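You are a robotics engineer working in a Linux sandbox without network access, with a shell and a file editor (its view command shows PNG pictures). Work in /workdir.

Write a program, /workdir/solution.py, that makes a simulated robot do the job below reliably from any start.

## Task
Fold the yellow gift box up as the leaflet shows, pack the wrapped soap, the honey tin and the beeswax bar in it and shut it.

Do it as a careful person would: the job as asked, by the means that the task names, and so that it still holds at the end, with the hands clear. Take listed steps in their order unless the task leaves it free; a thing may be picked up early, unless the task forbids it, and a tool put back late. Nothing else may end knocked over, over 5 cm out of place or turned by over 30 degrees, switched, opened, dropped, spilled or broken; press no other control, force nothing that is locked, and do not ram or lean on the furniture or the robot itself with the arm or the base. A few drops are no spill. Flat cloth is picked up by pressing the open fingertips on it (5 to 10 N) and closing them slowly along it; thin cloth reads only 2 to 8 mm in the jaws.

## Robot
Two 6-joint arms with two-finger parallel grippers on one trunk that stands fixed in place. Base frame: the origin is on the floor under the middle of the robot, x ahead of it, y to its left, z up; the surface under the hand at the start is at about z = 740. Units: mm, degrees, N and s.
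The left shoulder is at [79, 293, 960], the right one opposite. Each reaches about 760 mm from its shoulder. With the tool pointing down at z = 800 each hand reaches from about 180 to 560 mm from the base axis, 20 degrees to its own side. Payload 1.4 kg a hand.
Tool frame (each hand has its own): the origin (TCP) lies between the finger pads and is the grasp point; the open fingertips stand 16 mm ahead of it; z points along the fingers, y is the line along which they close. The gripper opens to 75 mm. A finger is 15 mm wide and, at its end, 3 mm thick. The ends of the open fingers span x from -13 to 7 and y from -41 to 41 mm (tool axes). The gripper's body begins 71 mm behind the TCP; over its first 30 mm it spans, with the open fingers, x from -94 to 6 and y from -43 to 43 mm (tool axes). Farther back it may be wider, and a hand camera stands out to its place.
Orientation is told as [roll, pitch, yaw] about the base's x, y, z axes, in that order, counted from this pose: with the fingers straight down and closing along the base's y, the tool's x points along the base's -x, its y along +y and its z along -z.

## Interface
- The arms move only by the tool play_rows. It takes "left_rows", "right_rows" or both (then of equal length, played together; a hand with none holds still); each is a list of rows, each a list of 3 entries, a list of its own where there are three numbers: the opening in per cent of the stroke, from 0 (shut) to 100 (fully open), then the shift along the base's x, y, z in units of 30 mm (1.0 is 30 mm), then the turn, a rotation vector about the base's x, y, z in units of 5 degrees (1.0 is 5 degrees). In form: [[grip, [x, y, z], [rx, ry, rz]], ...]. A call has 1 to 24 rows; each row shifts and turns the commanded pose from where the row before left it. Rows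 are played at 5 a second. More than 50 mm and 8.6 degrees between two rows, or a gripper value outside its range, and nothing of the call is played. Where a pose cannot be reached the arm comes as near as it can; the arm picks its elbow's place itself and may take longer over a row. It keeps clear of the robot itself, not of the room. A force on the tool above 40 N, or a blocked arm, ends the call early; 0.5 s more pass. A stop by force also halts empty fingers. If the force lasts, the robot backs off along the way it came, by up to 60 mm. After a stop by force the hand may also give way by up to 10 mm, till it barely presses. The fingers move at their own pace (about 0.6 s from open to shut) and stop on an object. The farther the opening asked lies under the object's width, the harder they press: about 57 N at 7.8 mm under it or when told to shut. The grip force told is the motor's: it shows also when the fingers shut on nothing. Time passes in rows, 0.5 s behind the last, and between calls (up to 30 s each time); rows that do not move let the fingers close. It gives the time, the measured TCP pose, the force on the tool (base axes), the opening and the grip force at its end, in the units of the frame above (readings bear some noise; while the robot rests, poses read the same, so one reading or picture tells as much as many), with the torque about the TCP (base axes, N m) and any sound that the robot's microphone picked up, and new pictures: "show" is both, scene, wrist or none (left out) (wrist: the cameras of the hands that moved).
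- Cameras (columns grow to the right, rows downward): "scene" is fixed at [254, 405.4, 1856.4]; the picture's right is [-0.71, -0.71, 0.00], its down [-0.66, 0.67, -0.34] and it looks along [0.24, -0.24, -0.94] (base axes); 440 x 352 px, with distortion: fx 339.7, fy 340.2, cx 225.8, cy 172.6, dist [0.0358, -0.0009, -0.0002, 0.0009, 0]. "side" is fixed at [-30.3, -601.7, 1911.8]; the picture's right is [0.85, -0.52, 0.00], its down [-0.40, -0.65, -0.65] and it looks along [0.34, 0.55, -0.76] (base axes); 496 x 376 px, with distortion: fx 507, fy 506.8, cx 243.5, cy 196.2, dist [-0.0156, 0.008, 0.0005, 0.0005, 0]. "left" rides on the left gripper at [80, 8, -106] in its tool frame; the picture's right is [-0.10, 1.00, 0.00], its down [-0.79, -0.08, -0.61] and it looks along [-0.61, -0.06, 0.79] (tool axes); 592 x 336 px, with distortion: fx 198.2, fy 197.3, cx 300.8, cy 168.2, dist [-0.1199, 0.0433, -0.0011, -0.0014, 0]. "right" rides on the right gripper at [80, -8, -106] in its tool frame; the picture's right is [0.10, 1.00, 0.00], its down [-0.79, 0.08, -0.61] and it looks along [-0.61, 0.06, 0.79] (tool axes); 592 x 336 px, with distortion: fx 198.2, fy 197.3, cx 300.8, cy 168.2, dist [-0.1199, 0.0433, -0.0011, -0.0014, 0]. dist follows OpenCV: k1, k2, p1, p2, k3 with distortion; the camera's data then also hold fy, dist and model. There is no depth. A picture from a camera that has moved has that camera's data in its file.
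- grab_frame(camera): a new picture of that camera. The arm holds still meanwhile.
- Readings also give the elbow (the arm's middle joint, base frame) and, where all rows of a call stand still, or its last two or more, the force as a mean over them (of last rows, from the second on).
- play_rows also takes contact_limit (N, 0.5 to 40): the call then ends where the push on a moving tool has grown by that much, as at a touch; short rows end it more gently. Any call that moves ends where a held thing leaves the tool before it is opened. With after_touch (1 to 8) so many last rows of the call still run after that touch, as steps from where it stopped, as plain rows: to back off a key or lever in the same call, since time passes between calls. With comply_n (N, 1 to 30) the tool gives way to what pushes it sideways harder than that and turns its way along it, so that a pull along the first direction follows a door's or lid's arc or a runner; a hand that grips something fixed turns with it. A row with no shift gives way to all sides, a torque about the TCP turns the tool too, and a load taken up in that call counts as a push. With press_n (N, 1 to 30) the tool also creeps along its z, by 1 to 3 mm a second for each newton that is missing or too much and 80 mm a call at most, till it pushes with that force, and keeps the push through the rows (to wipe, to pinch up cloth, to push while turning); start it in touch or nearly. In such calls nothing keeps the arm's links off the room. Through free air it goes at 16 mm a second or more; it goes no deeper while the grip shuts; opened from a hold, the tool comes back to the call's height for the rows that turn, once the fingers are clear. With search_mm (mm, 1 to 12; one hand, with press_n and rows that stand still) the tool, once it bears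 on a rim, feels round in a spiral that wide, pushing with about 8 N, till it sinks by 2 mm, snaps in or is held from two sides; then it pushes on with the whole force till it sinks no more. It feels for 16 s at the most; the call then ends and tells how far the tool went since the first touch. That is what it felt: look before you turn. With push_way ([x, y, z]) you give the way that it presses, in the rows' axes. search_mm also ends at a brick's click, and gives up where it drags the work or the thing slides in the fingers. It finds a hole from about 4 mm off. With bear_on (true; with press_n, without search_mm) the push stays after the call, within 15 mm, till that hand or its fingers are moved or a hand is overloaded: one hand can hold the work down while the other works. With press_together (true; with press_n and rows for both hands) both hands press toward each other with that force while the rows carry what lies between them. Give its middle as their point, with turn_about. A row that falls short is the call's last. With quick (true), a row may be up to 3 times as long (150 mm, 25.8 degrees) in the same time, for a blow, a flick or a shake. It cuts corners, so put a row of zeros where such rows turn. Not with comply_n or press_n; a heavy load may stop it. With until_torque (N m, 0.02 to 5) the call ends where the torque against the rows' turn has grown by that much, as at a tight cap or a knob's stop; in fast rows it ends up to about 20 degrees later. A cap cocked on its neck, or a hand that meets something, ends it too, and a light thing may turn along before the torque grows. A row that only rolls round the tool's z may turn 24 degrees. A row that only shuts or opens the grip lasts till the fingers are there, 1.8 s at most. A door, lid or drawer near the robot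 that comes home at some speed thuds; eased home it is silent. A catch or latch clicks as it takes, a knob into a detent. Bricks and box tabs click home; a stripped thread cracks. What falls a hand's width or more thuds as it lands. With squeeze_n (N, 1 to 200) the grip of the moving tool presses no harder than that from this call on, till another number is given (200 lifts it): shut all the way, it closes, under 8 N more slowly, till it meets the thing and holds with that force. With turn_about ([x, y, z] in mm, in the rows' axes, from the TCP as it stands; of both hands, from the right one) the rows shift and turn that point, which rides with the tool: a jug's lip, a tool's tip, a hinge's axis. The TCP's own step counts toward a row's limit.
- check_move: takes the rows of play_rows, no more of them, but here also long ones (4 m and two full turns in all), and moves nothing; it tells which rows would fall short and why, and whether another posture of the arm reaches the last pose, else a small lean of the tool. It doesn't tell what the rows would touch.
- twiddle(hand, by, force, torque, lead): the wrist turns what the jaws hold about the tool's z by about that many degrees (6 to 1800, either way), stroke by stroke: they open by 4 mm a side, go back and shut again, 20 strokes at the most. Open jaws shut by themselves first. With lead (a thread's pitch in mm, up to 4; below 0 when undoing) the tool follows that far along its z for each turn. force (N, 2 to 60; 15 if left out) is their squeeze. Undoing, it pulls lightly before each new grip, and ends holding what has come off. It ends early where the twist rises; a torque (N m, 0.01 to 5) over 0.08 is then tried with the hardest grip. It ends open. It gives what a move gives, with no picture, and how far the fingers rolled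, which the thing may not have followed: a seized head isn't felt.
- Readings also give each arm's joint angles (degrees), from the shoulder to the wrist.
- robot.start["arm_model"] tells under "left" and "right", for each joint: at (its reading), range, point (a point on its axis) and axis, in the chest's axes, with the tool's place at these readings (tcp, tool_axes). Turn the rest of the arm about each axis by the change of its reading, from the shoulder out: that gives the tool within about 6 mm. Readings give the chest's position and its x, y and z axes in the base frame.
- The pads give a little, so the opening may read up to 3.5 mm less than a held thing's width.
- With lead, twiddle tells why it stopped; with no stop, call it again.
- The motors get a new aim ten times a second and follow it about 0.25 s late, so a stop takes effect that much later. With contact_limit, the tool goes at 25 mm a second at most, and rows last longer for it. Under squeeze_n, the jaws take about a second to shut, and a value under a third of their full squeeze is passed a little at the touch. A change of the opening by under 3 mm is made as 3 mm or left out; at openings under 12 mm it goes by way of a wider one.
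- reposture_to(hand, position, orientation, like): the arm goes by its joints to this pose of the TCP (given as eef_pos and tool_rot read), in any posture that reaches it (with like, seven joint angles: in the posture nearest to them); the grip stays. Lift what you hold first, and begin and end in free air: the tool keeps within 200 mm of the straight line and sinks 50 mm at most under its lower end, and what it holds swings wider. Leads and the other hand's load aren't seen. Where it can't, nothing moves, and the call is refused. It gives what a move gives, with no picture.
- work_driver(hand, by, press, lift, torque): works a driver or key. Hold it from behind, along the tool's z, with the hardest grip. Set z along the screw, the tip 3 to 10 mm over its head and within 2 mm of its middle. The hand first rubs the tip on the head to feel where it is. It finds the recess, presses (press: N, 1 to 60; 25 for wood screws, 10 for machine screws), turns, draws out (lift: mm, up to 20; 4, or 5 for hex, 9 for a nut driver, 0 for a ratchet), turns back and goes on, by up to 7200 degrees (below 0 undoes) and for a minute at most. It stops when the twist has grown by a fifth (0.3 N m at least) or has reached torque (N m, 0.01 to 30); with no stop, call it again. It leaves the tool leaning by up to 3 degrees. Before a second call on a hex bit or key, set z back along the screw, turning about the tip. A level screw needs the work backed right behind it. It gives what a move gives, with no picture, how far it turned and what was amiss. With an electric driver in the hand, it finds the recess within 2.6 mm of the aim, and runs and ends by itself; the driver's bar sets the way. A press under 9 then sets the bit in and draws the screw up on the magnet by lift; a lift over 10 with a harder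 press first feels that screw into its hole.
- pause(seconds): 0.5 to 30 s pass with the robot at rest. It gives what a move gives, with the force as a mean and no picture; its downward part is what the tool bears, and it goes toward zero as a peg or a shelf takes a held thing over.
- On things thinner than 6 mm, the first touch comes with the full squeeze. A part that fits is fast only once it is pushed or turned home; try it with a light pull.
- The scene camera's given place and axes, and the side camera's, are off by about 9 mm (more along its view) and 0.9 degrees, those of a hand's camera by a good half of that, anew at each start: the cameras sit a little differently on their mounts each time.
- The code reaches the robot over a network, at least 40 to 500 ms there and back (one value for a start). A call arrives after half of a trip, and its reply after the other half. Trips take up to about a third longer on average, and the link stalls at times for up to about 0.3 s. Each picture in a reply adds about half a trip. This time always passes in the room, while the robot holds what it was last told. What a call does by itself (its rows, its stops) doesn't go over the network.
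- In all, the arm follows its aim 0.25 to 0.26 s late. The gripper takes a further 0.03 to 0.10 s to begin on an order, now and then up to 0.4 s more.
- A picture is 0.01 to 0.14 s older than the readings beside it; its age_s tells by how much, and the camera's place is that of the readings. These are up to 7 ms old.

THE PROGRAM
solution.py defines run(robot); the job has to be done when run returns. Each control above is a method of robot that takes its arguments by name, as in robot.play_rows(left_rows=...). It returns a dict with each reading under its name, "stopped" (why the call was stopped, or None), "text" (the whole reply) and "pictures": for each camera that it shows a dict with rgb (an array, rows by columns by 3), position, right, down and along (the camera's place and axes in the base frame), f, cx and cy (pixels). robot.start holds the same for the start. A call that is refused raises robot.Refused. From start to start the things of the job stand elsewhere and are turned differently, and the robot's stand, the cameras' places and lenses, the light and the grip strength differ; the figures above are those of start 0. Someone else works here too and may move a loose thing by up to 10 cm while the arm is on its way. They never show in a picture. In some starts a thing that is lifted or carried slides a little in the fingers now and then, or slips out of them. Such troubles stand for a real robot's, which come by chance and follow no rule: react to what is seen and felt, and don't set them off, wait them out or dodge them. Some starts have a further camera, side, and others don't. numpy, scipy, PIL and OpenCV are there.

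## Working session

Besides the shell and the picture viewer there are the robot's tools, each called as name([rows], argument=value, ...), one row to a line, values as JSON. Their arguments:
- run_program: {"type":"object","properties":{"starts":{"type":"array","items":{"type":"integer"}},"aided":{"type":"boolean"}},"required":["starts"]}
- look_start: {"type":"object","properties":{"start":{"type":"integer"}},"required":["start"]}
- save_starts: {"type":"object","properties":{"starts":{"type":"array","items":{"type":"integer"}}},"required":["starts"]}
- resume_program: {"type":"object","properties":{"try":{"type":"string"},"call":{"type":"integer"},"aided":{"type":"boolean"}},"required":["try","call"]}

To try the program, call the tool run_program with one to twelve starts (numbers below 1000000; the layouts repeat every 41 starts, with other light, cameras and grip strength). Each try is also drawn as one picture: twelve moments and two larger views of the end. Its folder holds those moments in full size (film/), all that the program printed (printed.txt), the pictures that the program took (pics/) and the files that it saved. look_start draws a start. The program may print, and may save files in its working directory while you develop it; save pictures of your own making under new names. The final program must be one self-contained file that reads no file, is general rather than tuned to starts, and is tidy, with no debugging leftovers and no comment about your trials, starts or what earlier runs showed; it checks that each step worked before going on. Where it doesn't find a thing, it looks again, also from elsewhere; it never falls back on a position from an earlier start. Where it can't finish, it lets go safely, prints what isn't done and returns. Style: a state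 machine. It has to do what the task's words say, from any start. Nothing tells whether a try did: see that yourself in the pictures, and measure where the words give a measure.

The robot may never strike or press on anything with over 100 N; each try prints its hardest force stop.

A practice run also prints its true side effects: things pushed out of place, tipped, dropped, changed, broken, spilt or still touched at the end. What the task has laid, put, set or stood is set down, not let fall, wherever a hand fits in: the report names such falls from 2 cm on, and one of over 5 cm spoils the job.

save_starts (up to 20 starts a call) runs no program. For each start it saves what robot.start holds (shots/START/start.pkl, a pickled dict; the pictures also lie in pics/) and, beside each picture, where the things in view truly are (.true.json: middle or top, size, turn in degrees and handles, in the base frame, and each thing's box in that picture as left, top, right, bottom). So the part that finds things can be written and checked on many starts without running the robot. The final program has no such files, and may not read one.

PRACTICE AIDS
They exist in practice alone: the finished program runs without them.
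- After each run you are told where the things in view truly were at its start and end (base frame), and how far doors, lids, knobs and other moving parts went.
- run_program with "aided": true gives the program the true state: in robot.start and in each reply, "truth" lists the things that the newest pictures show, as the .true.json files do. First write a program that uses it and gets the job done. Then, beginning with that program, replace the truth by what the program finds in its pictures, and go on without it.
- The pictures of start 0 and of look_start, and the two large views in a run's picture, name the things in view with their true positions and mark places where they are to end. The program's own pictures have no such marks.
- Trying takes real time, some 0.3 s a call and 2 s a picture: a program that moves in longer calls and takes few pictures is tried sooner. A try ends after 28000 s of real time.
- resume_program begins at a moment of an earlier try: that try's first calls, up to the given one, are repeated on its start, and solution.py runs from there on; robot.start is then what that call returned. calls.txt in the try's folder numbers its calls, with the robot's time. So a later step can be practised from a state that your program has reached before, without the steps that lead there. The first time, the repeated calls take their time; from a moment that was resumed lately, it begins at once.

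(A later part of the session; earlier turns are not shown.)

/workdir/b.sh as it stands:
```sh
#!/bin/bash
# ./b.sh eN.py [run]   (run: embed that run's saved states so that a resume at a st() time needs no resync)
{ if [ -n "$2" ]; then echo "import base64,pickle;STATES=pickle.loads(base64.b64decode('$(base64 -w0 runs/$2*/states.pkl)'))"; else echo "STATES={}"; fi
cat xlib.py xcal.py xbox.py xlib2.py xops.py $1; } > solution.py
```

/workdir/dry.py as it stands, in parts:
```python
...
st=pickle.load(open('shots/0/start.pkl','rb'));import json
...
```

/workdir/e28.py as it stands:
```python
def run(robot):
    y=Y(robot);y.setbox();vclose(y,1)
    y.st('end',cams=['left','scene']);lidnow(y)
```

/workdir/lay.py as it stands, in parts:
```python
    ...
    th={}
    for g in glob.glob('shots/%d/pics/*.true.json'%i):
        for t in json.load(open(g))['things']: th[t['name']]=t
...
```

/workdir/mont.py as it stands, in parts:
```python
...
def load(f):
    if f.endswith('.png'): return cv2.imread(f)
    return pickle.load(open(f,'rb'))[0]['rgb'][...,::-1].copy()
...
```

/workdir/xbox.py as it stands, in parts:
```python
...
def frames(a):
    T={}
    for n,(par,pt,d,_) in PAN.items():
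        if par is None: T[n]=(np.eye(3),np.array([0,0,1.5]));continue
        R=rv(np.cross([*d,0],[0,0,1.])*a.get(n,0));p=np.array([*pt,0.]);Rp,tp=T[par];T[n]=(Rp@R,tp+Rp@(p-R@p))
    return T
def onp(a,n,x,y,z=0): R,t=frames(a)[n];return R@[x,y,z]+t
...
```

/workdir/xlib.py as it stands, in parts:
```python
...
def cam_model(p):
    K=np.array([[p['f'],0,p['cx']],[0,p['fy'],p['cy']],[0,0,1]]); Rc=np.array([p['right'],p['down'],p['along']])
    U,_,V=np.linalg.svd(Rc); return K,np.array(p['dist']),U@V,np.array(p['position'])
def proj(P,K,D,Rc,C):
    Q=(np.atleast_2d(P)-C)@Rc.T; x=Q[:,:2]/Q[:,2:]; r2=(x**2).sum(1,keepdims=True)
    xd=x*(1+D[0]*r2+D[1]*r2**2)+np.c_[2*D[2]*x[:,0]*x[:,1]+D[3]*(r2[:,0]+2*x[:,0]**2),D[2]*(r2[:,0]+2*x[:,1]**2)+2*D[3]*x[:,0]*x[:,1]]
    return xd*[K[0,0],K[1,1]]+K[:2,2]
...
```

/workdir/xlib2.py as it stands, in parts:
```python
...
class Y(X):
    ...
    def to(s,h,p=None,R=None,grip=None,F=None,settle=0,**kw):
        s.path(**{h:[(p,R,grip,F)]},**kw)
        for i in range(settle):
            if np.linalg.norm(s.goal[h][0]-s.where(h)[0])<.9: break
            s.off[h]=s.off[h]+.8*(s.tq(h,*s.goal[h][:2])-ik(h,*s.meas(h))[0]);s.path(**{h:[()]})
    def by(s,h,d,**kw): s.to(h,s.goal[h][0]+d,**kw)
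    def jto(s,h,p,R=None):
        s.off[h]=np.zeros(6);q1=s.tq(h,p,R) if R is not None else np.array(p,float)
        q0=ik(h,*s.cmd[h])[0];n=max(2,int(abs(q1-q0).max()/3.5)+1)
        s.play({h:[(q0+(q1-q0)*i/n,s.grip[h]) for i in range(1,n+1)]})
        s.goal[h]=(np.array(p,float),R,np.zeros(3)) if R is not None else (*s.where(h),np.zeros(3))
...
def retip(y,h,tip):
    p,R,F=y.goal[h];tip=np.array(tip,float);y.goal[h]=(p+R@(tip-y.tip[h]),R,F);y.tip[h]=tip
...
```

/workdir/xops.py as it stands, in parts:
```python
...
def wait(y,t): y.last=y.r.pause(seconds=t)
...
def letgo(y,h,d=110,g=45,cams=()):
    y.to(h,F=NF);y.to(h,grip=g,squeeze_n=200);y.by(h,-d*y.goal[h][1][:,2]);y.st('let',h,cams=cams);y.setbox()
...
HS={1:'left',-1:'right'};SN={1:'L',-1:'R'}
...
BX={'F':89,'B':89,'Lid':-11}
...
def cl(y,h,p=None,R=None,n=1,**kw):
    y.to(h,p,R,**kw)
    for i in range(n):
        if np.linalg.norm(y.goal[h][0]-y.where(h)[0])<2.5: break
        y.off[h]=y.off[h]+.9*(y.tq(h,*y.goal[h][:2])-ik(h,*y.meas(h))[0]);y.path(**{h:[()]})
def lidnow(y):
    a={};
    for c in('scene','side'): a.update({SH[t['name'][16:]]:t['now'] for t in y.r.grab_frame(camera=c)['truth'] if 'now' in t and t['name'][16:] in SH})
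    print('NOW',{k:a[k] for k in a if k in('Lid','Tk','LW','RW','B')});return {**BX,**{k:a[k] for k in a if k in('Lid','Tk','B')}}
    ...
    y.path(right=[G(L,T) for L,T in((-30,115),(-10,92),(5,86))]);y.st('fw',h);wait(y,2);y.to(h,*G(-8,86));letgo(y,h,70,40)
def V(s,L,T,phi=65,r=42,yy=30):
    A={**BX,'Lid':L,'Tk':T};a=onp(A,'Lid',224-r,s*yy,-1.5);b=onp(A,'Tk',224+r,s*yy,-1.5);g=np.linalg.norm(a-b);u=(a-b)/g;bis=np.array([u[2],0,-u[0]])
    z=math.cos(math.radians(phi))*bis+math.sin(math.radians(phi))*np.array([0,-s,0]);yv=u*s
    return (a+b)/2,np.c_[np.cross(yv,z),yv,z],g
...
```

View /workdir/runs/054_start0/film.png

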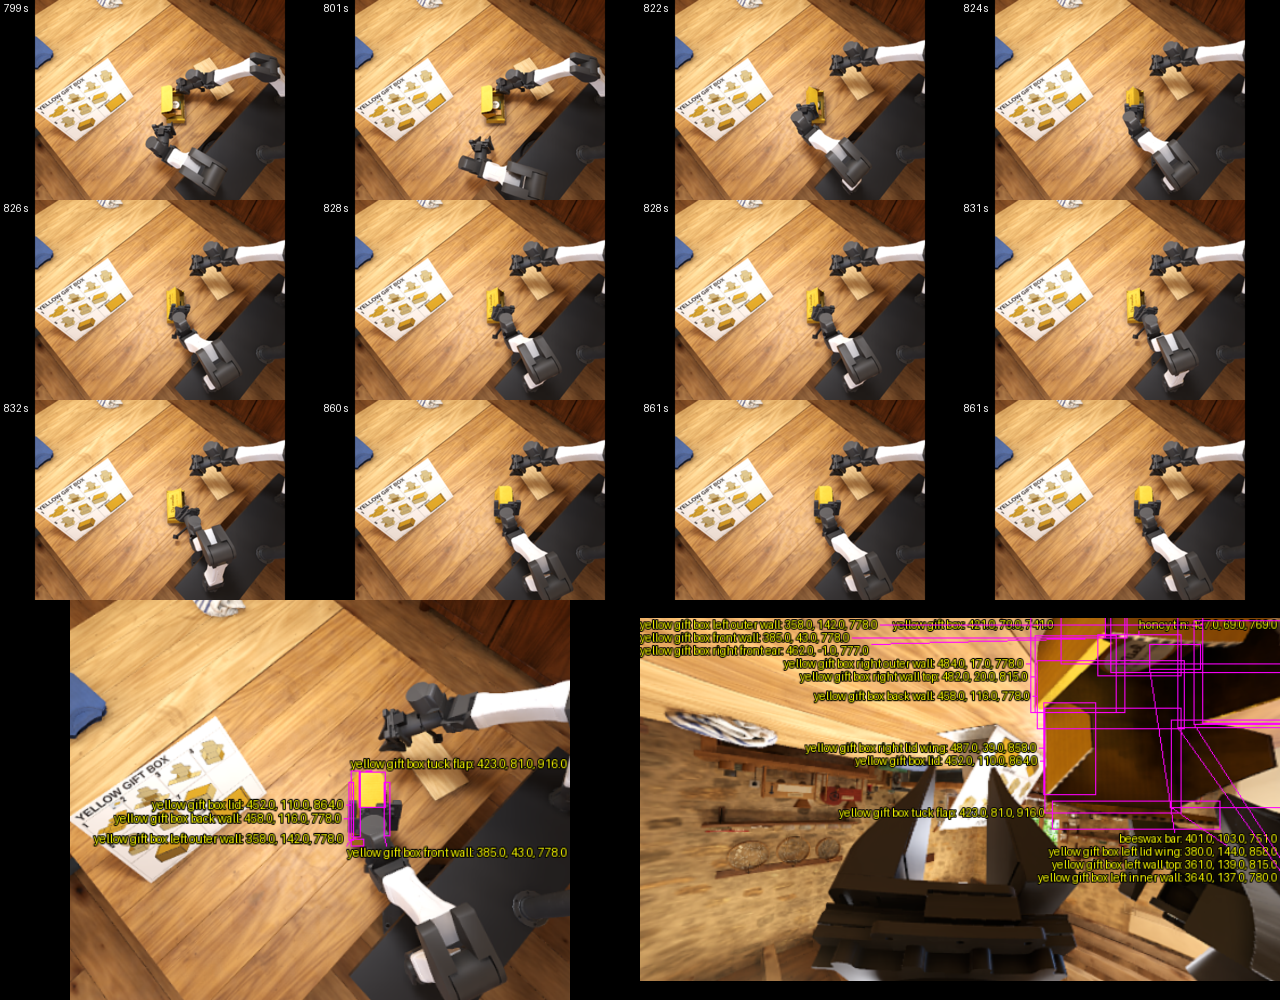

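```bash
cd /workdir; sed -i 's/def V(s,L,T,phi=65,r=42/def V(s,L,T,phi=65,r=35/; s/    A={\*\*BX,.Lid.:L,.Tk.:T};a=onp/    A={"B":91,"Lid":L,"Tk":T};a=onp/' xops.py; cat >> xops.py <<'E'
def vclose(y,s):
    A=lidnow(y);h=HS[s];y.grip[h]=100;retip(y,h,[7,0,16]);L0,T0=A['Lid']-1,A.get('Tk',77);nl=lambda L:frames({**BX,'Lid':L})['Lid'][0][:,2]
    p,R,g=V(s,L0,T0);y.jto(h,p-90*R[:,2],R);y.to(h,p-55*R[:,2],settle=1);cl(y,h,p);y.st('astride',h)
    for L,T in((L0+3,100),(L0+6,112),(L0+10,122)): p,R,g=V(s,L,T);y.to(h,p,R,grip=g/.75,F=-2*Z,squeeze_n=200);y.st('V%d'%T,h)
    letgo(y,HS[-s],100);y.by(HS[-s],[0,-s*80,40])
    for L in(15,35,50,60,70): p,R,g=V(s,L,122);cl(y,h,p,R,F=(1+L/50)*nl(L)-1.5*Z);y.st('L%d'%L,h);lidnow(y)
    retip(y,h,[7,s*g/2,16]);y.tip[h]=np.array([7,s*20,16]);y.to(h,None,V(s,45,122)[1],grip=40/.75,F=-4*Z);y.st('open',h)
    y.tip[h]=np.array([7,s*35,16]);y.to(h,None,V(s,28,122)[1],grip=70/.75);y.st('open',h)
    for L in(80,90): cl(y,h,onp({'B':91,'Lid':L},'Lid',224-32,s*25,-1.5),F=-Z*(L-45)/6);y.st('press',h)
    y.to(h,F=-15*Z);wait(y,4);y.st('pressed',h);y.off[h]*=0;y.to(h,F=NF);y.by(h,80*Z);y.st('free',h);wait(y,10);y.st('free',h)
E
./b.sh e28.py 052;python3 dry.py 800.5 2>&1 | tail -30 | cut -c1-300
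```

```text
restored
. astride . V100 . V112 . V122 . let . L15 . L35 . L50 . L60 . L70 . open . open . press . press . pressed . free . free . end 
```

resume_program(try="052_start0", call=451, aided=true)

```text
start 0: the program ran to its end; ended at 860 s after 48 calls; force stops 0; side effects: none; picture: runs/055_start0/film.png
truly, at the start (base frame, mm): yellow gift box middle [371.0, 201.0, 741.0], turned -100.0 degrees; wrapped soap middle [510.0, -228.0, 756.0], turned -108.0 degrees; yellow gift box inside top [375.0, 200.0, 743.0], turned -100.0 degrees; honey tin middle [338.0, -181.0, 757.0], turned -105.0 degrees; beeswax bar middle [425.0, -204.0, 756.0], turned -101.0 degrees; goods board middle [425.0, -204.0, 744.0], turned -105.0 degrees; yellow gift box front wall middle [284.0, 216.0, 741.0], turned to 0.0 degrees (shut 90.0, open 0.0); yellow gift box back wall middle [458.0, 186.0, 741.0], turned to -0.0 degrees (shut 90.0, open 0.0); yellow gift box right outer wall middle [349.0, 78.0, 741.0], turned to -0.0 degrees (shut 90.0, open 0.0); yellow gift box right front ear middle [267.0, 110.0, 741.0], turned to -0.0 degrees (shut 90.0, open 0.0); yellow gift box right back ear middle [437.0, 80.0, 741.0], turned to 0.0 degrees (shut 90.0, open 0.0); yellow gift box left front ear middle [304.0, 322.0, 741.0], turned to -0.0 degrees (shut 90.0, open 0.0); yellow gift box left outer wall middle [392.0, 324.0, 741.0], turned to -0.0 degrees (shut 90.0, open 0.0); yellow gift box right wall top middle [342.0, 39.0, 741.0], turned to 0.0 degrees (shut 90.0, open 0.0); yellow gift box left back ear middle [474.0, 292.0, 741.0], turned to 0.0 degrees (shut 90.0, open 0.0); yellow gift box left wall top middle [399.0, 363.0,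 741.0], turned to 0.0 degrees (shut 90.0, open 0.0)
truly, at the end (base frame, mm): yellow gift box middle [456.0, 119.0, 741.0], turned -44.0 degrees; yellow gift box lid middle [456.0, 119.0, 812.0], turned to 91.4 degrees (shut 90.0, open 0.0); yellow gift box left wall top middle [395.0, 179.0, 815.0], turned to 80.7 degrees (shut 90.0, open 0.0); yellow gift box front wall middle [419.0, 82.0, 778.0], turned to 89.3 degrees (shut 90.0, open 0.0); yellow gift box tuck flap middle [421.0, 84.0, 777.0], turned to 88.2 degrees (shut 90.0, open 0.0); yellow gift box left lid wing middle [404.0, 173.0, 786.0], turned to 93.6 degrees (shut 90.0, open 0.0); yellow gift box left inner wall middle [398.0, 176.0, 780.0], turned to 98.7 degrees (shut 90.0, open 0.0); yellow gift box left outer wall middle [393.0, 181.0, 778.0], turned to 89.7 degrees (shut 90.0, open 0.0); yellow gift box right wall top middle [516.0, 59.0, 815.0], turned to 79.6 degrees (shut 90.0, open 0.0); yellow gift box back wall middle [491.0, 155.0, 778.0], turned to 91.0 degrees (shut 90.0, open 0.0); yellow gift box right front ear middle [496.0, 38.0, 777.0], turned to 89.5 degrees (shut 90.0, open 0.0); yellow gift box right outer wall middle [519.0, 57.0, 778.0], turned to 89.7 degrees (shut 90.0, open 0.0); yellow gift box right inner wall middle [514.0, 62.0, 780.0], turned to 99.8 degrees (shut 90.0, open 0.0); goods board middle [425.0, -204.0, 744.0], turned -105.0 degrees
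truly, parts that move: yellow gift box front wall turns from 90 (shut) to 0 (open) degrees: 0 at the start, 0 to 89.6 on the way, 89.3 at the end; yellow gift box back wall turns from 90 (shut) to 0 (open) degrees: -0 at the start, -0 to 91.1 on the way, 91 at the end; yellow gift box right outer wall turns from 90 (shut) to 0 (open) degrees: -0 at the start, -0 to 89.8 on the way, 89.7 at the end; yellow gift box right front ear turns from 90 (shut) to 0 (open) degrees: -0 at the start, -0 to 89.5 on the way, 89.5 at the end; yellow gift box right back ear turns from 90 (shut) to 0 (open) degrees: 0 at the start, 0 to 0 on the way, 0 at the end; yellow gift box left front ear turns from 90 (shut) to 0 (open) degrees: -0 at the start, -0 to -0 on the way, -0 at the end; yellow gift box left outer wall turns from 90 (shut) to 0 (open) degrees: -0 at the start, -0 to 89.7 on the way, 89.7 at the end; yellow gift box right wall top turns from 90 (shut) to 0 (open) degrees: 0 at the start, 0 to 80.1 on the way, 79.6 at the end
1}
826.2_L50 l [-17.9  31.1 109.1] goal [-15.8  30.  109.5] F [-0.2 -1.  -3.6] B=91.1 F=89.6 LI=98.7 LO=89.7 LT=80.7 LW=93.6 Lid=45.5 RFe=89.5 RI=99.8 RT=79.6 RW=93.8 Tk=123.5 (456, 117, 741, 46, 0)
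NOW {'Tk': 123.5, 'LW': 93.6, 'Lid': 45.5, 'B': 91.1, 'RW': 93.8}
828.8_L60 l [-22.2  30.8  95.9] goal [-20.8  30.   97.5] F [-0.2  0.7 -2.2] B=91.0 F=89.6 LI=98.7 LO=89.7 LT=80.7 LW=93.6 Lid=57.5 RFe=89.5 RI=99.8 RT=79.6 RW=93.8 Tk=123.3 (456, 117, 741, 46, 0)
NOW {'Tk': 123.3, 'Lid': 57.5, 'LW': 93.6, 'B': 91.0, 'RW': 93.8}
831.4_L70 l [-25.1  30.6  82. ] goal [-23.7  30.   84.8] F [ 0.3  1.6 -2.3] B=91.0 F=89.6 LI=98.7 LO=89.7 LT=80.7 LW=93.6 Lid=69.3 RFe=89.5 RI=99.8 RO=89.7 RT=79.6 RW=93.8 Tk=122.5 (456, 117, 741, 46, 0)
NOW {'Tk': 122.5, 'Lid': 69.3, 'LW': 93.6, 'B': 91.0, 'RW': 93.8}
833.7_open l [-10.7  32.2  91.7] goal [-10.1  30.   97. ] F [ 1.1 -0.2 -4.3] B=91.0 F=89.5 LI=98.7 LO=89.7 LT=80.7 LW=93.6 Lid=71.3 RFe=89.5 RI=99.8 RO=89.7 RT=79.6 RW=93.8 Tk=104.2 (456, 118, 741, 46, 0)
835.2_open l [-2.9 36.9 89.3] goal [-10.1  30.   97. ] F [-0.8  1.  -2.1] B=91.0 F=89.5 LI=98.7 LO=89.7 LT=80.7 LW=93.6 Lid=71.2 RFe=89.5 RI=99.8 RO=89.7 RT=79.6 RW=93.8 Tk=104.2 (456, 119, 741, 45, 0)
837.0_press l [-16.9  33.7  74. ] goal [-16.   25.   86.7] F [-0.2 -1.  -2.6] B=91.0 F=89.3 LI=98.7 LO=89.7 LT=80.7 LW=93.6 Lid=88.5 RFe=89.5 RI=99.8 RO=89.7 RT=79.6 RW=93.8 Tk=91.2 (456, 119, 741, 46, 0)
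838.8_press l [-19.6  28.2  69.9] goal [-17.1  25.   75. ] F [ 0.4 -1.9 -5.1] B=91.1 F=89.3 LI=98.7 LO=89.7 LT=80.7 LW=93.6 Lid=91.5 RFe=89.5 RI=99.8 RO=89.7 RT=79.6 RW=93.8 Tk=88.1 (456, 119, 741, 46, 0)
844.8_pressed l [-24.   30.7  65.9] goal [-17.1  25.   75. ] F [  0.8  -3.3 -14.3] B=91.1 F=89.3 LI=98.7 LO=89.7 LT=80.7 LW=93.6 Lid=91.5 RFe=89.5 RI=99.8 RO=89.7 RT=79.6 RW=93.8 Tk=88.1 (456, 119, 741, 46, 0)
848.4_free l [-18.2  26.3 151.9] goal [-17.1  25.  155. ] F [-0.2  0.7  0.2] B=91.0 F=89.3 LI=98.7 LO=89.7 LT=80.7 LW=93.6 Lid=91.4 RFe=89.5 RI=99.8 RO=89.7 RT=79.6 RW=93.8 Tk=88.2 (456, 119, 741, 46, 0)
859.1_free l [-17.7  26.1 152.5] goal [-17.1  25.  155. ] F [-0.2  0.5  0. ] B=91.0 F=89.3 LI=98.7 LO=89.7 LT=80.7 LW=93.6 Lid=91.4 RFe=89.5 RI=99.8 RO=89.7 RT=79.6 RW=93.8 Tk=88.2 (456, 119, 741, 46, 0)
859.1_end l [-17.7  26.1 152.5] goal [-17.1  25.  155. ] F [-0.2  0.5  0. ] B=91.0 F=89.3 LI=98.7 LO=89.7 LT=80.7 LW=93.6 Lid=91.4 RFe=89.5 RI=99.8 RO=89.7 RT=79.6 RW=93.8 Tk=88.2 (456, 119, 741, 46, 0)
NOW {'Lid': 91.4, 'Tk': 88.2, 'LW': 93.6, 'B': 91.0, 'RW': 93.8}
```

```bash
cd /workdir; cut -c1-220 runs/055_start0/printed.txt | grep -v NOW | sed 's/L[FI]e*=.*LW/LW/; s/RFe.*RW/RW/;s/R[IT]=.*RW/RW/' | sed -n 1,9p
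```

```text
restored
809.0_astride l [ 58.8  30.6 160.1] goal [ 59.   30.  162.2] F [-0.3 -1.2  0.1] B=90.2 F=89.6 LT=80.7 LW=94.6 Lid=-16.3 RW=94.6 Tk=76.3 (457, 119, 741, 45, 0)
810.4_V100 l [ 53.7  29.9 151.7] goal [ 52.3  30.  155.9] F [-0.9 -0.3 -3.5] B=90.2 F=89.6 LT=80.7 LW=94.6 Lid=-12.4 RW=94.6 Tk=105.2 (457, 119, 741, 45, 0)
811.7_V112 l [ 49.1  30.3 150.8] goal [ 48.3  30.  152.2] F [-0.5 -1.  -2.9] B=90.3 F=89.6 LT=80.7 LW=94.6 Lid=-9.0 RW=94.6 Tk=113.8 (457, 119, 741, 45, 0)
812.8_V122 l [ 43.5  29.7 148.2] goal [ 43.9  30.  149. ] F [-0.4 -1.  -4. ] B=90.4 F=89.6 LT=80.7 LW=93.6 Lid=-8.1 RW=93.8 Tk=122.4 (457, 119, 741, 45, 0)
817.1_let r [-77.5 -82.1 117.4] goal [-82.3 -83.6 119.6] F [-1.7 -0.   1.5] B=90.5 F=89.6 LT=80.7 LW=93.6 Lid=-8.2 RW=93.8 Tk=122.6 (457, 119, 741, 45, 0)
821.2_L15 l [ 12.5  30.3 137.8] goal [ 16.1  30.  141. ] F [-0.6  0.7 -2. ] B=91.0 F=89.6 LW=93.6 Lid=14.2 RW=93.8 Tk=123.8 (457, 119, 741, 45, 0)
823.3_L35 l [ -5.9  30.6 124. ] goal [ -4.5  30.  125.4] F [-0.8  0.5 -1.9] B=91.1 F=89.6 LW=93.6 Lid=31.3 RW=93.8 Tk=124.3 (457, 118, 741, 46, 0)
826.2_L50 l [-17.9  31.1 109.1] goal [-15.8  30.  109.5] F [-0.2 -1.  -3.6] B=91.1 F=89.6 LW=93.6 Lid=45.5 RW=93.8 Tk=123.5 (456, 117, 741, 46, 0)
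```

```bash
cd /workdir; grep -n TEXT runs/055_start0/printed.txt
cat outl2.py fing.py cal3.py e3.py | head -230
```

```text
from outl import *
from scipy.ndimage import map_coordinates
import glob,json
HALF=[(-114.5,0),(-117.3,7),(-124.2,10),(-124.2,85),(-122,85),(-121,108),(-106,131.3),(-58,131.3),(-53.5,126),(-53.5,88),(-51,88),(-51,166),(-47.3,166),(-45,239.3),(45,239.3),(47.3,166),(51,166),(51,88),(53.5,88),(53.5,126),(58,131.3),(106,131.3),(121,108),(122,86),(127,86),(137,111),(153,130),(168,139.5),(186,140.5),(193,139.5),(214,80),(224,77),(224,73),(276,70),(285,62),(289,52),(289,0)]
def samples(HALF,step=4):
    poly=np.array(HALF+[(x,-y) for x,y in HALF[-2:0:-1]],float);P=[];N=[]
    for a,b in zip(poly,np.roll(poly,-1,0)):
        L=np.linalg.norm(b-a)
        if L<6: continue
        t=(b-a)/L
        for s in np.arange(2.5,L-2,step):
            q=a+t*s
            if 50<abs(q[0])<55 and 85<abs(q[1])<133: continue
            P.append([*q,0]);N.append([-t[1],t[0],0])
    return np.array(P),np.array(N)
def feat(rgb):
    f=rgb.astype(np.float32)+8; return (f[...,1]-f[...,2])/f.sum(2)*3
def fit(p,box,Rc,C,ranges=(25,12,6,3,3)):
    K,D,_,_=cam_model(p);F=cv2.GaussianBlur(feat(p['rgb']),(0,0),.7)
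    dark=cv2.dilate((p['rgb'].max(2)<75).astype(np.uint8),np.ones((7,7)))
    P,N=samples(HALF);Rb=rv([0,0,box[2]]);P=P@Rb.T+[box[0],box[1],742];N=N@Rb.T
    for r in ranges:
        uv=proj(P,K,D,Rc,C);t=proj(P+np.cross([0,0,1],N),K,D,Rc,C)-uv;n=np.c_[t[:,1],-t[:,0]];n/=np.linalg.norm(n,axis=1,keepdims=True)
        n*=np.sign(((proj(P+N,K,D,Rc,C)-uv)*n).sum(1))[:,None]
        Q=(P-C)@Rc.T
        ok=(uv>3).all(1)&(uv<[588,332]).all(1)&(Q[:,2]>np.hypot(Q[:,0],Q[:,1])/2.2)
        s=np.arange(-r-2,r+2.01,.25);xy=uv[:,None]+s[None,:,None]*n[:,None]
        v=map_coordinates(F,[xy[...,1],xy[...,0]],order=1,mode='nearest');dk=map_coordinates(dark,[xy[...,1],xy[...,0]],order=0,mode='nearest')
        g=(v[:,:-12]-v[:,12:])*(1-dk[:,6:-6]);k=g.argmax(1);ok&=g.max(1)>.12
        tgt=uv+s[6:-6][k][:,None]*n
        def res(x): return ((proj(P[ok],K,D,Rc@rv(x[:3]).T,C+x[3:])-tgt[ok])*n[ok]).sum(1)
        o=least_squares(res,np.zeros(6),loss='cauchy',f_scale=max(.6,r/5));Rc=Rc@rv(o.x[:3]).T;C=C+o.x[3:]
    return Rc,C,ok.sum(),np.median(abs(o.fun))
if __name__=='__main__':
    acc=0;ws=0
    for f in sorted(glob.glob('runs/005*/bl*.pkl')+glob.glob('runs/005*/fing*.pkl')+glob.glob('runs/004*/blank*.pkl')):
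        p=pickle.load(open(f,'rb'))[0];K,D,Rc0,C0=cam_model(p)
        Rc,C,n,e=fit(p,(371,201,-10),Rc0,C0);print(f,n,round(e,2),C-C0,logR(Rc.T@Rc0))
        im=rect(p,Rc,C,(371,201,-10),4)
        q=dict(p);q['rgb']=np.dstack([255*(1-cv2.dilate((p['rgb'].max(2)<75).astype(np.uint8),np.ones((11,11))))]*3)
        q['rgb'][:3]=0;q['rgb'][:,:3]=0;q['rgb'][:,-3:]=0;q['rgb'][235:]=0
        m=rect(q,Rc,C,(371,201,-10),4)[...,0]>250
        X_,Y_=np.meshgrid(np.arange(310,-140,-.25),np.arange(255,-255,-.25),indexing='ij');c=rv([0,0,10])@(C-[371,201,742])
        w=m*(c[2]/((X_-c[0])**2+(Y_-c[1])**2+c[2]**2))**5*1e12
        acc=acc+im*w[...,None];ws=ws+w
    a=(acc/np.maximum(ws,1e-20)[...,None]).astype(np.uint8)
    a=a[:,:1060].copy()
    cv2.polylines(a,[np.int32([((255-y)*4,(310-x)*4) for x,y in HALF])],False,(255,0,0),1)
    cv2.imwrite('v/a.png',a.transpose(1,0,2)[:,::-1])
from xlib import *
import glob
from scipy.optimize import least_squares
from scipy.ndimage import map_coordinates
OUTZ=np.array([13,9,5,0,-5,-10,-16,-22,-28,-34,-40,-46.]);OUT=np.interp(-OUTZ,[-16,13,55],[2.5,7,24])
INZ=np.array([8,3,-3,-9,-15,-21,-27,-33,-39.]);INX=np.interp(-INZ,[-14,17,35,50],[-8,-22,-35,-47])
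def model(sh,gap):
    xf,tipz,tipy=sh[0],sh[1],1.0;out=sh[3:3+len(OUTZ)];inx=sh[3+len(OUTZ):]
    P=[];T=[];S=[]
    for s in(-1,1):
        a=np.c_[np.full(len(OUTZ),xf),s*(gap/2+out),OUTZ];P+=list(a);T+=list(np.gradient(a,axis=0));S+=[[0,s,0]]*len(a)
        a=np.c_[inx,np.full(len(INZ),s*gap/2),INZ];P+=list(a);T+=list(np.gradient(a,axis=0));S+=[[0,-s,0]]*len(a)
        P.append([xf,s*(gap/2+tipy),tipz]);T.append([0,1,0]);S.append([0,0,1])
    P=np.array(P);use=np.ones(len(P),bool)
    if gap<60: use[np.abs(P[:,1])==gap/2]=False
    return P,np.array(T,float),np.array(S,float),use
def item(p,rd,h):
    K,D,Rc,C=cam_model(p);R=rpy2R(rd[h+'_tool_rot']);Rc=Rc@R;C=R.T@(C-rd[h+'_eef_pos'])
    sg=1 if h=='left' else -1
    C=np.array([79.9,8*sg,-106.5]); a=np.array([-.6097,-.058*sg,.7905]);r=np.array([-.097*sg,.995,0]);a/=np.linalg.norm(a);r-=a*(r@a);r/=np.linalg.norm(r)
    return dict(K=K,D=D,Rc=np.array([r,np.cross(a,r),a]),C=C,gap=rd[h+'_finger_gap'],L=cv2.GaussianBlur(p['rgb'][...,0].astype(np.float32),(0,0),.6))
def pj(it,m,P): return proj(P,it['K'],it['D'],it['Rc']@rv(m[:3]).T,it['C']+m[3:])
def measure(it,m,sh,r):
    P,T,S,use=model(sh,it['gap']);uv=pj(it,m,P);t=pj(it,m,P+.1*T)-uv;n=np.c_[t[:,1],-t[:,0]];n/=np.linalg.norm(n,axis=1,keepdims=True)
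    n*=np.sign(((pj(it,m,P+S)-uv)*n).sum(1))[:,None]
    s=np.arange(-r-1,r+1.01,.1);xy=uv[:,None]+s[None,:,None]*n[:,None]
    v=map_coordinates(it['L'],[xy[...,1],xy[...,0]],order=1,mode='nearest')
    g=(v[:,20:]-v[:,:-20])*(v[:,:-20]<110);k=g.argmax(1)
    it['tgt']=uv+s[10:-10][k][:,None]*n;it['n']=n;it['ok']=use&(g.max(1)>25)
def res(it,m,sh): return ((pj(it,m,model(sh,it['gap'])[0])-it['tgt'])*it['n']).sum(1)*it['ok']
PR=np.array([.4,.4,.4,3,3,3])
def fitm(its,m,sh,rs):
    for r in rs:
        for it in its: measure(it,m,sh,r)
        m=least_squares(lambda m:np.r_[np.concatenate([res(it,m,sh) for it in its])/max(.5,r/4),m/PR*.7],m,loss='soft_l1').x
    return m
if __name__=='__main__':
    G=[]
    for r in sorted(glob.glob('runs/006*')):
        for h in('left','right'):
            G.append([item(*pickle.load(open(f,'rb'))[:2],h) for f in sorted(glob.glob(r+'/cal_%s0[0-7].pkl'%h))])
    for i in range(40):
        s=pickle.load(open('shots/%d/start.pkl'%i,'rb'))
        for h in('left','right'): G.append([item(s['pictures'][h],s,h)])
    sh=np.r_[6.5,16,1.2,OUT,INX];M=[np.zeros(6)]*len(G)

    from scipy.sparse import lil_matrix
    for k in range(3):
        M=[fitm(g,m,sh,(20,10,4,2) if k<2 else (2,)) for g,m in zip(G,M)]
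        ns=len(sh)
        def f(v):
            return np.concatenate([np.r_[np.concatenate([res(it,v[ns+6*i:ns+6*i+6],v[:ns]) for it in g])*3,v[ns+6*i:ns+6*i+6]/[.4,.4,.4,4.5,3,5]] for i,g in enumerate(G)]+[[v[2]-1]])
        n=[44*len(g)+6 for g in G];J=lil_matrix((sum(n)+1,ns+6*len(G)));J[:,:ns]=1;a=0
        for i,q in enumerate(n): J[a:a+q,ns+6*i:ns+6*i+6]=1;a+=q
        o=least_squares(f,np.r_[sh,np.ravel(M)],loss='soft_l1',jac_sparsity=J,max_nfev=25,x_scale='jac');sh=o.x[:ns];M=list(o.x[ns:].reshape(-1,6))
        print(k,np.round(np.mean(M,0),2).tolist(),np.round(np.std(M,0),2).tolist(),np.round(np.std(o.fun)/3,2))
        print(sh[:3],sh[3:15],sh[15:])
    print(np.array(M[:6]));print(np.array(M)[[6,7,30,31,60,61]]);pickle.dump((sh,M),open('fing.pkl','wb'))
from cal2 import *
DATA=pickle.load(open('cal2.pkl','rb'));Pm,N=samples(HALF)
# one normal offset pair per straight edge (mirror-shared)
poly=np.array(HALF,float);B=np.zeros((len(Pm),2*len(poly)))
for i,(p,n) in enumerate(zip(Pm,N)):
    q=np.array([p[0],abs(p[1])]);best=None
    for j in range(len(poly)-1):
        a,b=poly[j],poly[j+1];t=np.clip((q-a)@(b-a)/((b-a)@(b-a)),0,1);d=np.linalg.norm(a+t*(b-a)-q)
        if best is None or d<best[0]: best=(d,j,t)
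    _,j,t=best;B[i,2*j]=1-t;B[i,2*j+1]=t
def run(opts,verbose=False):
    spec={'dq':(6,6,3),'base':(6,3,10 if 'base' in opts else 1e-3),'tilt':(6,2,1 if 'tilt' in opts else 1e-3),'sag':(6,6,1 if 'sag' in opts else 1e-4),'mr':(6,3,.3),'mt':(6,3,8 if 'mt' in opts else .7),'gt':(1,3,3),'box':(3,3,.4),'shape':(1,B.shape[1],1.5),'f':(6,3,3 if 'f' in opts else 1e-3),'gain':(6,6,.03 if 'gain' in opts else 1e-6)}
    off={};n=0;pr=[]
    for k,(a,b,s) in spec.items(): off[k]=n;n+=a*b;pr+=[s]*a*b
    pr=np.array(pr);x=np.zeros(n)
    def get(x,k,i): b=spec[k][1];return x[off[k]+i*b:off[k]+i*b+b]
    def idx(d): return np.concatenate([off[k]+spec[k][1]*{6:d['g'],3:d['s'],1:0}[spec[k][0]]+np.arange(spec[k][1]) for k in spec])
    def cam(d,x):
        g=d['g'];Pj,A,_=d.setdefault('ch',chain(d['h'],d['q']));tau=d.setdefault('tau',grav(d['h'],d['q']))
        dq=get(x,'dq',g)+get(x,'sag',g)*tau+get(x,'gain',g)*(d['q']-[20,40,80,50,90,30]);R=d['R'];P=d['P']
        for j in range(5,-1,-1): r=rv(A[j]*dq[j]);R=r@R;P=Pj[j]+r@(P-Pj[j])
        r=rv([*get(x,'tilt',g),0]);R=r@R;P=Pj[0]+r@(P-Pj[0])+get(x,'base',g)
        return d['Rt']@rv(get(x,'mr',g)).T@R.T,P+R@(d['Ct']+get(x,'mt',g)+get(x,'gt',0))
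    def res(d,x,c=None):
        Rc,C=c or cam(d,x);b=np.array(d['box'])+get(x,'box',d['s'])*[1,1,.5];Rb=rv([0,0,b[2]]);ok=d['ok']
        Pw=(Pm+N*(B@get(x,'shape',0))[:,None])[ok]@Rb.T+[b[0],b[1],742.9];Nw=N[ok]@Rb.T
        if 'sil' in opts: Pw[:,2]-=2.9*(((d['C']-Pw)*Nw).sum(1)>0)
        K=d['K'].copy();f=get(x,'f',d['g']);K[0,0]+=f[0];K[1,1]+=f[0];K[:2,2]+=f[1:]
        return ((proj(Pw,K,d['D'],Rc,C)-d['tgt'][ok])*d['n'][ok]).sum(1)
    for it in range(6):
        H=np.diag(1/pr**2);gr=x/pr**2;E=[]
        for d in DATA:
            c=cam(d,x);r=res(d,x,c);I=idx(d)
            if it in(0,2):
                J=[]
                for i in I:
                    y=x.copy();y[i]+=1e-3;J.append((res(d,y,c if off['box']<=i<off['gain'] else None)-r)/1e-3)
                d['J']=np.array(J).T
            J=d['J'];w=1/(1+(r/(3 if it<2 else .7))**2)/1.5**2
            H[np.ix_(I,I)]+=J.T@(J*w[:,None]);gr[I]+=J.T@(w*r);E.append(r)
        x=x-np.linalg.solve(H,gr)
    dev=[];fr=[]
    for d in DATA:
        Rc,C=cam(d,x);o=least_squares(lambda v:res(d,x,(Rc@rv(v[:3]).T,C+v[3:])),np.zeros(6),loss='cauchy',f_scale=.7)
        tip=d['Rt'].T@Rc;t=Rc.T@d['Rt']@(np.array([0,0,16])-d['Ct']);dev.append(np.r_[o.x[3:]+rv(o.x[:3])@t-t,o.x[:3]]);fr.append(o.fun)
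    print(opts,'med px',np.median(abs(np.concatenate(E))).round(3),'free',np.median(abs(np.concatenate(fr))).round(3),'tip dev',np.std(dev,0).round(2).tolist())
    if verbose:
        for k in spec:
            v=x[off[k]:off[k]+spec[k][0]*spec[k][1]].reshape(spec[k][0],-1)
            if abs(v).max()>1e-3: print(k,np.array2string(v,precision=3 if k=='gain' else 2))
    return x
if __name__=='__main__':
  for o in([],['sil'],['sil','sag'],['sil','sag','base'],['sil','sag','mt'],['sil','sag','f'],['sil','sag','tilt'],['sil','sag','gain']): run(o)
  run(['sil','sag','base','tilt'],True)
def tilt(az,t,yaw):
    """tool leaning t deg so that the fingers point toward azimuth az"""
    return rv(np.array([math.sin(math.radians(az)),-math.cos(math.radians(az)),0])*t)@rpy2R([0,0,yaw])
def plan(h,c,yaw,seed):
    g=np.random.default_rng(seed);out=[]
    while len(out)<16:
        R=tilt(g.uniform(0,360),g.uniform(0,45),g.uniform(-100,100))
        look=R@np.array([-.42,0,.9])
        if look[2]>-.6: continue
        t=c+rv([0,0,yaw])@np.array([g.uniform(-20,130),g.uniform(-120,120),0])
        p=t-look*g.uniform(190,300)-R@np.array([80,0,-106])
        if p[2]<790 or p[0]<220 or p[0]>600 or (p[1]<-150 and p[2]<830): continue
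        q,m=ik(h,p,R)
        if m>8: out.append((p,R,q))
    seq=[out.pop(0)]
    while out: seq.append(out.pop(int(np.argmin([abs(o[2]-seq[-1][2]).sum() for o in out]))))
    return seq
def fk(h,q):
    sg=1 if h=='left' else -1
    Rz=rv([0,0,-sg*q[0]]);p=np.array([60,300*sg,960.])+Rz@[20,0,0]
    p=p+Rz@rv([0,q[1],0])@[0,0,264];p=p+Rz@rv([0,q[1]+q[2]-13.76,0])@[0,0,252.2]
    R=Rz@rv([0,q[1]+q[2]+q[3]-180,0]);p=p+R@[0,0,-73.8]
    R=R@rv([sg*(q[4]-90),0,0])@rv([0,0,sg*q[5]])@R0
    return p+R@[44,0,166.5],R
def jgo(x,h,q1):
    q0=ik(h,*x.cmd[h])[0];n=max(2,int(abs(q1-q0).max()/3.5)+1);rows=[];p,R=x.cmd[h]
    for i in range(1,n+1):
        p1,R1=fk(h,q0+(q1-q0)*i/n);rows.append([float(x.grip[h]),((p1-p)/30).tolist(),(logR(R1@R.T)/5).tolist()]);p,R=p1,R1
    x.cmd[h]=(p,R)
    for i in range(0,n,24): x.last=x.r.play_rows(**{h+'_rows':rows[i:i+24]})
def run(robot):
    x=X(robot)
    b=[t for t in robot.start['truth'] if t['name']=='yellow gift box'][0];c=np.array(b['centre']);yaw=b['yaw']+90
    PARK={'left':np.array([-40,-10,100,80,90,0.]),'right':np.array([-25,-10,100,80,90,0.])}
    jgo(x,'right',PARK['right'])
    for h in('left','right'):
        for i,(p,R,q) in enumerate(plan(h,c,yaw,1)):
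            x.grip[h]=[100,50,0,20][i%4]
            jgo(x,h,q); x.last=robot.pause(seconds=.5); x.pic(h,'cal_%s%02d'%(h,i))
        jgo(x,h,PARK[h])
    x.pic('scene','scene')
    for h,R in(('left',tilt(0,10,0)),('right',tilt(55,35,55))):
        x.grip[h]=0
        jgo(x,h,ik(h,c+[0,0,150],R)[0]); x.go(**{h:(c+[0,0,40],R)})
        for z in range(36,-10,-4):
            x.go(**{h:(c+[0,0,z],R)}); e=x.meas(h)[0]-x.cmd[h][0]; print(h,z,e,x.last[h+'_wrist_force'])
        x.pic(h,'press_'+h)
        x.go(**{h:(c+[0,0,150],R)}); jgo(x,h,PARK[h])
if __name__=='__main__':
    for h in('left','right'):
        s=plan(h,np.array([371,201,741.]),-10,1);print([abs(fk(h,q)[0]-p).max().round(2) for p,R,q in s]); print(fk(h,np.array([-40,-10,100,80,90,0.])))
    print(ik('right',[371,201,891],tilt(55,35,55)))
```

```bash
cd /workdir; cat > v1.py <<'E'
exec(open('xlib.py').read())
import json,glob
T=[]
for i in range(40):
    s=pickle.load(open('shots/%d/start.pkl'%i,'rb'));p=s['pictures']['scene'];K,D,Rc,C=cam_model(p)
    th={}
    for f in glob.glob('shots/%d/pics/*.true.json'%i): th.update({t['name']:t for t in json.load(open(f))['things']})
    if i==0: print([k for k in s],[k for k in th if 'gift' not in k],th['wrapped soap'],th['honey tin'],th['beeswax bar'],th['goods board']);print(s['text'][:1500])
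    T.append(th)
    X,Y=np.meshgrid(np.arange(1000,100,-4.5),np.arange(750,-550,-4.5),indexing='ij');uv=proj(np.c_[X.ravel(),Y.ravel(),np.full(X.size,745)],K,D,Rc,C).reshape(*X.shape,2).astype(np.float32)
    im=cv2.remap(p['rgb'],uv[...,0],uv[...,1],1);cv2.putText(im,str(i),(3,14),0,.5,(255,0,0),2);T[-1]['im']=im
print(set(t['yellow gift box']['centre'][2] for t in T),set(t['goods board']['centre'][2] for t in T if 'goods board' in t), set(k for t in T for k in t if 'gift' not in k))
cv2.imwrite('v/a.png',np.vstack([np.hstack([t['im'] for t in T[r*5:r*5+5]]) for r in range(8)])[...,::-1])
E
python3 v1.py
```

```text
['stopped', 'text', 't', 'left_eef_pos', 'left_tool_rot', 'left_wrist_force', 'left_moment', 'left_finger_gap', 'left_gripper_force', 'left_joint angles', 'left_elbow', 'right_eef_pos', 'right_tool_rot', 'right_wrist_force', 'right_moment', 'right_finger_gap', 'right_gripper_force', 'right_joint angles', 'right_elbow', 'chest position', 'chest axes', 'pictures', 'arm_model'] ['wrapped soap', 'honey tin', 'beeswax bar', 'goods board'] {'name': 'wrapped soap', 'centre': [510.0, -228.0, 756.0], 'size': [78.0, 48.0, 17.0], 'yaw': -108.0, 'tilt': 0, 'foot_top_z': [748.0, 765.0], 'box': [90, 184, 142, 208]} {'name': 'honey tin', 'centre': [338.0, -181.0, 757.0], 'size': [56.0, 56.0, 18.0], 'yaw': -105.0, 'tilt': 0, 'foot_top_z': [748.0, 766.0], 'box': [28, 98, 91, 137]} {'name': 'beeswax bar', 'centre': [425.0, -204.0, 756.0], 'size': [75.0, 34.0, 16.0], 'yaw': -101.0, 'tilt': 0, 'foot_top_z': [748.0, 764.0], 'box': [66, 154, 123, 173]} {'name': 'goods board', 'centre': [425.0, -204.0, 744.0], 'size': [130.0, 280.0, 8.0], 'yaw': -105.0, 'tilt': 0, 'foot_top_z': [740.0, 748.0], 'box': [-32, 69, 159, 213]}
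t: 0.0
left_eef_pos: [350.0, 184.3, 953.7]
left_tool_rot: [0.1, -0.2, 0.0]
left_wrist_force: [0.3, 0.3, 0.0]
left_moment: [-0.01, -0.01, -0.01]
left_finger_gap: 75.0
left_gripper_force: 0.1
left_joint angles: [19.2, 17.9, 0.0, 89.8, 72.2, 90.2, 19.2]
left_elbow: [155.2, 267.1, 1211.0]
right_eef_pos: [346.9, -187.3, 953.1]
right_tool_rot: [0.3, 0.1, 0.0]
right_wrist_force: [0.0, -0.1, -0.6]
right_moment: [0.03, 0.0, -0.03]
right_finger_gap: 75.0
right_gripper_force: 0.1
right_joint angles: [18.7, 17.2, 0.0, 90.8, 72.0, 89.7, 18.7]
right_elbow: [152.9, -269.0, 1211.8]
chest position: [0.1, -0.1, 960.2]
chest axes: [[1.0, 0.0, 0.0], [0.0, 1.0, 0.0], [0.0, 0.0, 1.0]]
{741.0} {744.0} {'im', 'honey tin', 'beeswax bar', 'wrapped soap', 'goods board'}
```

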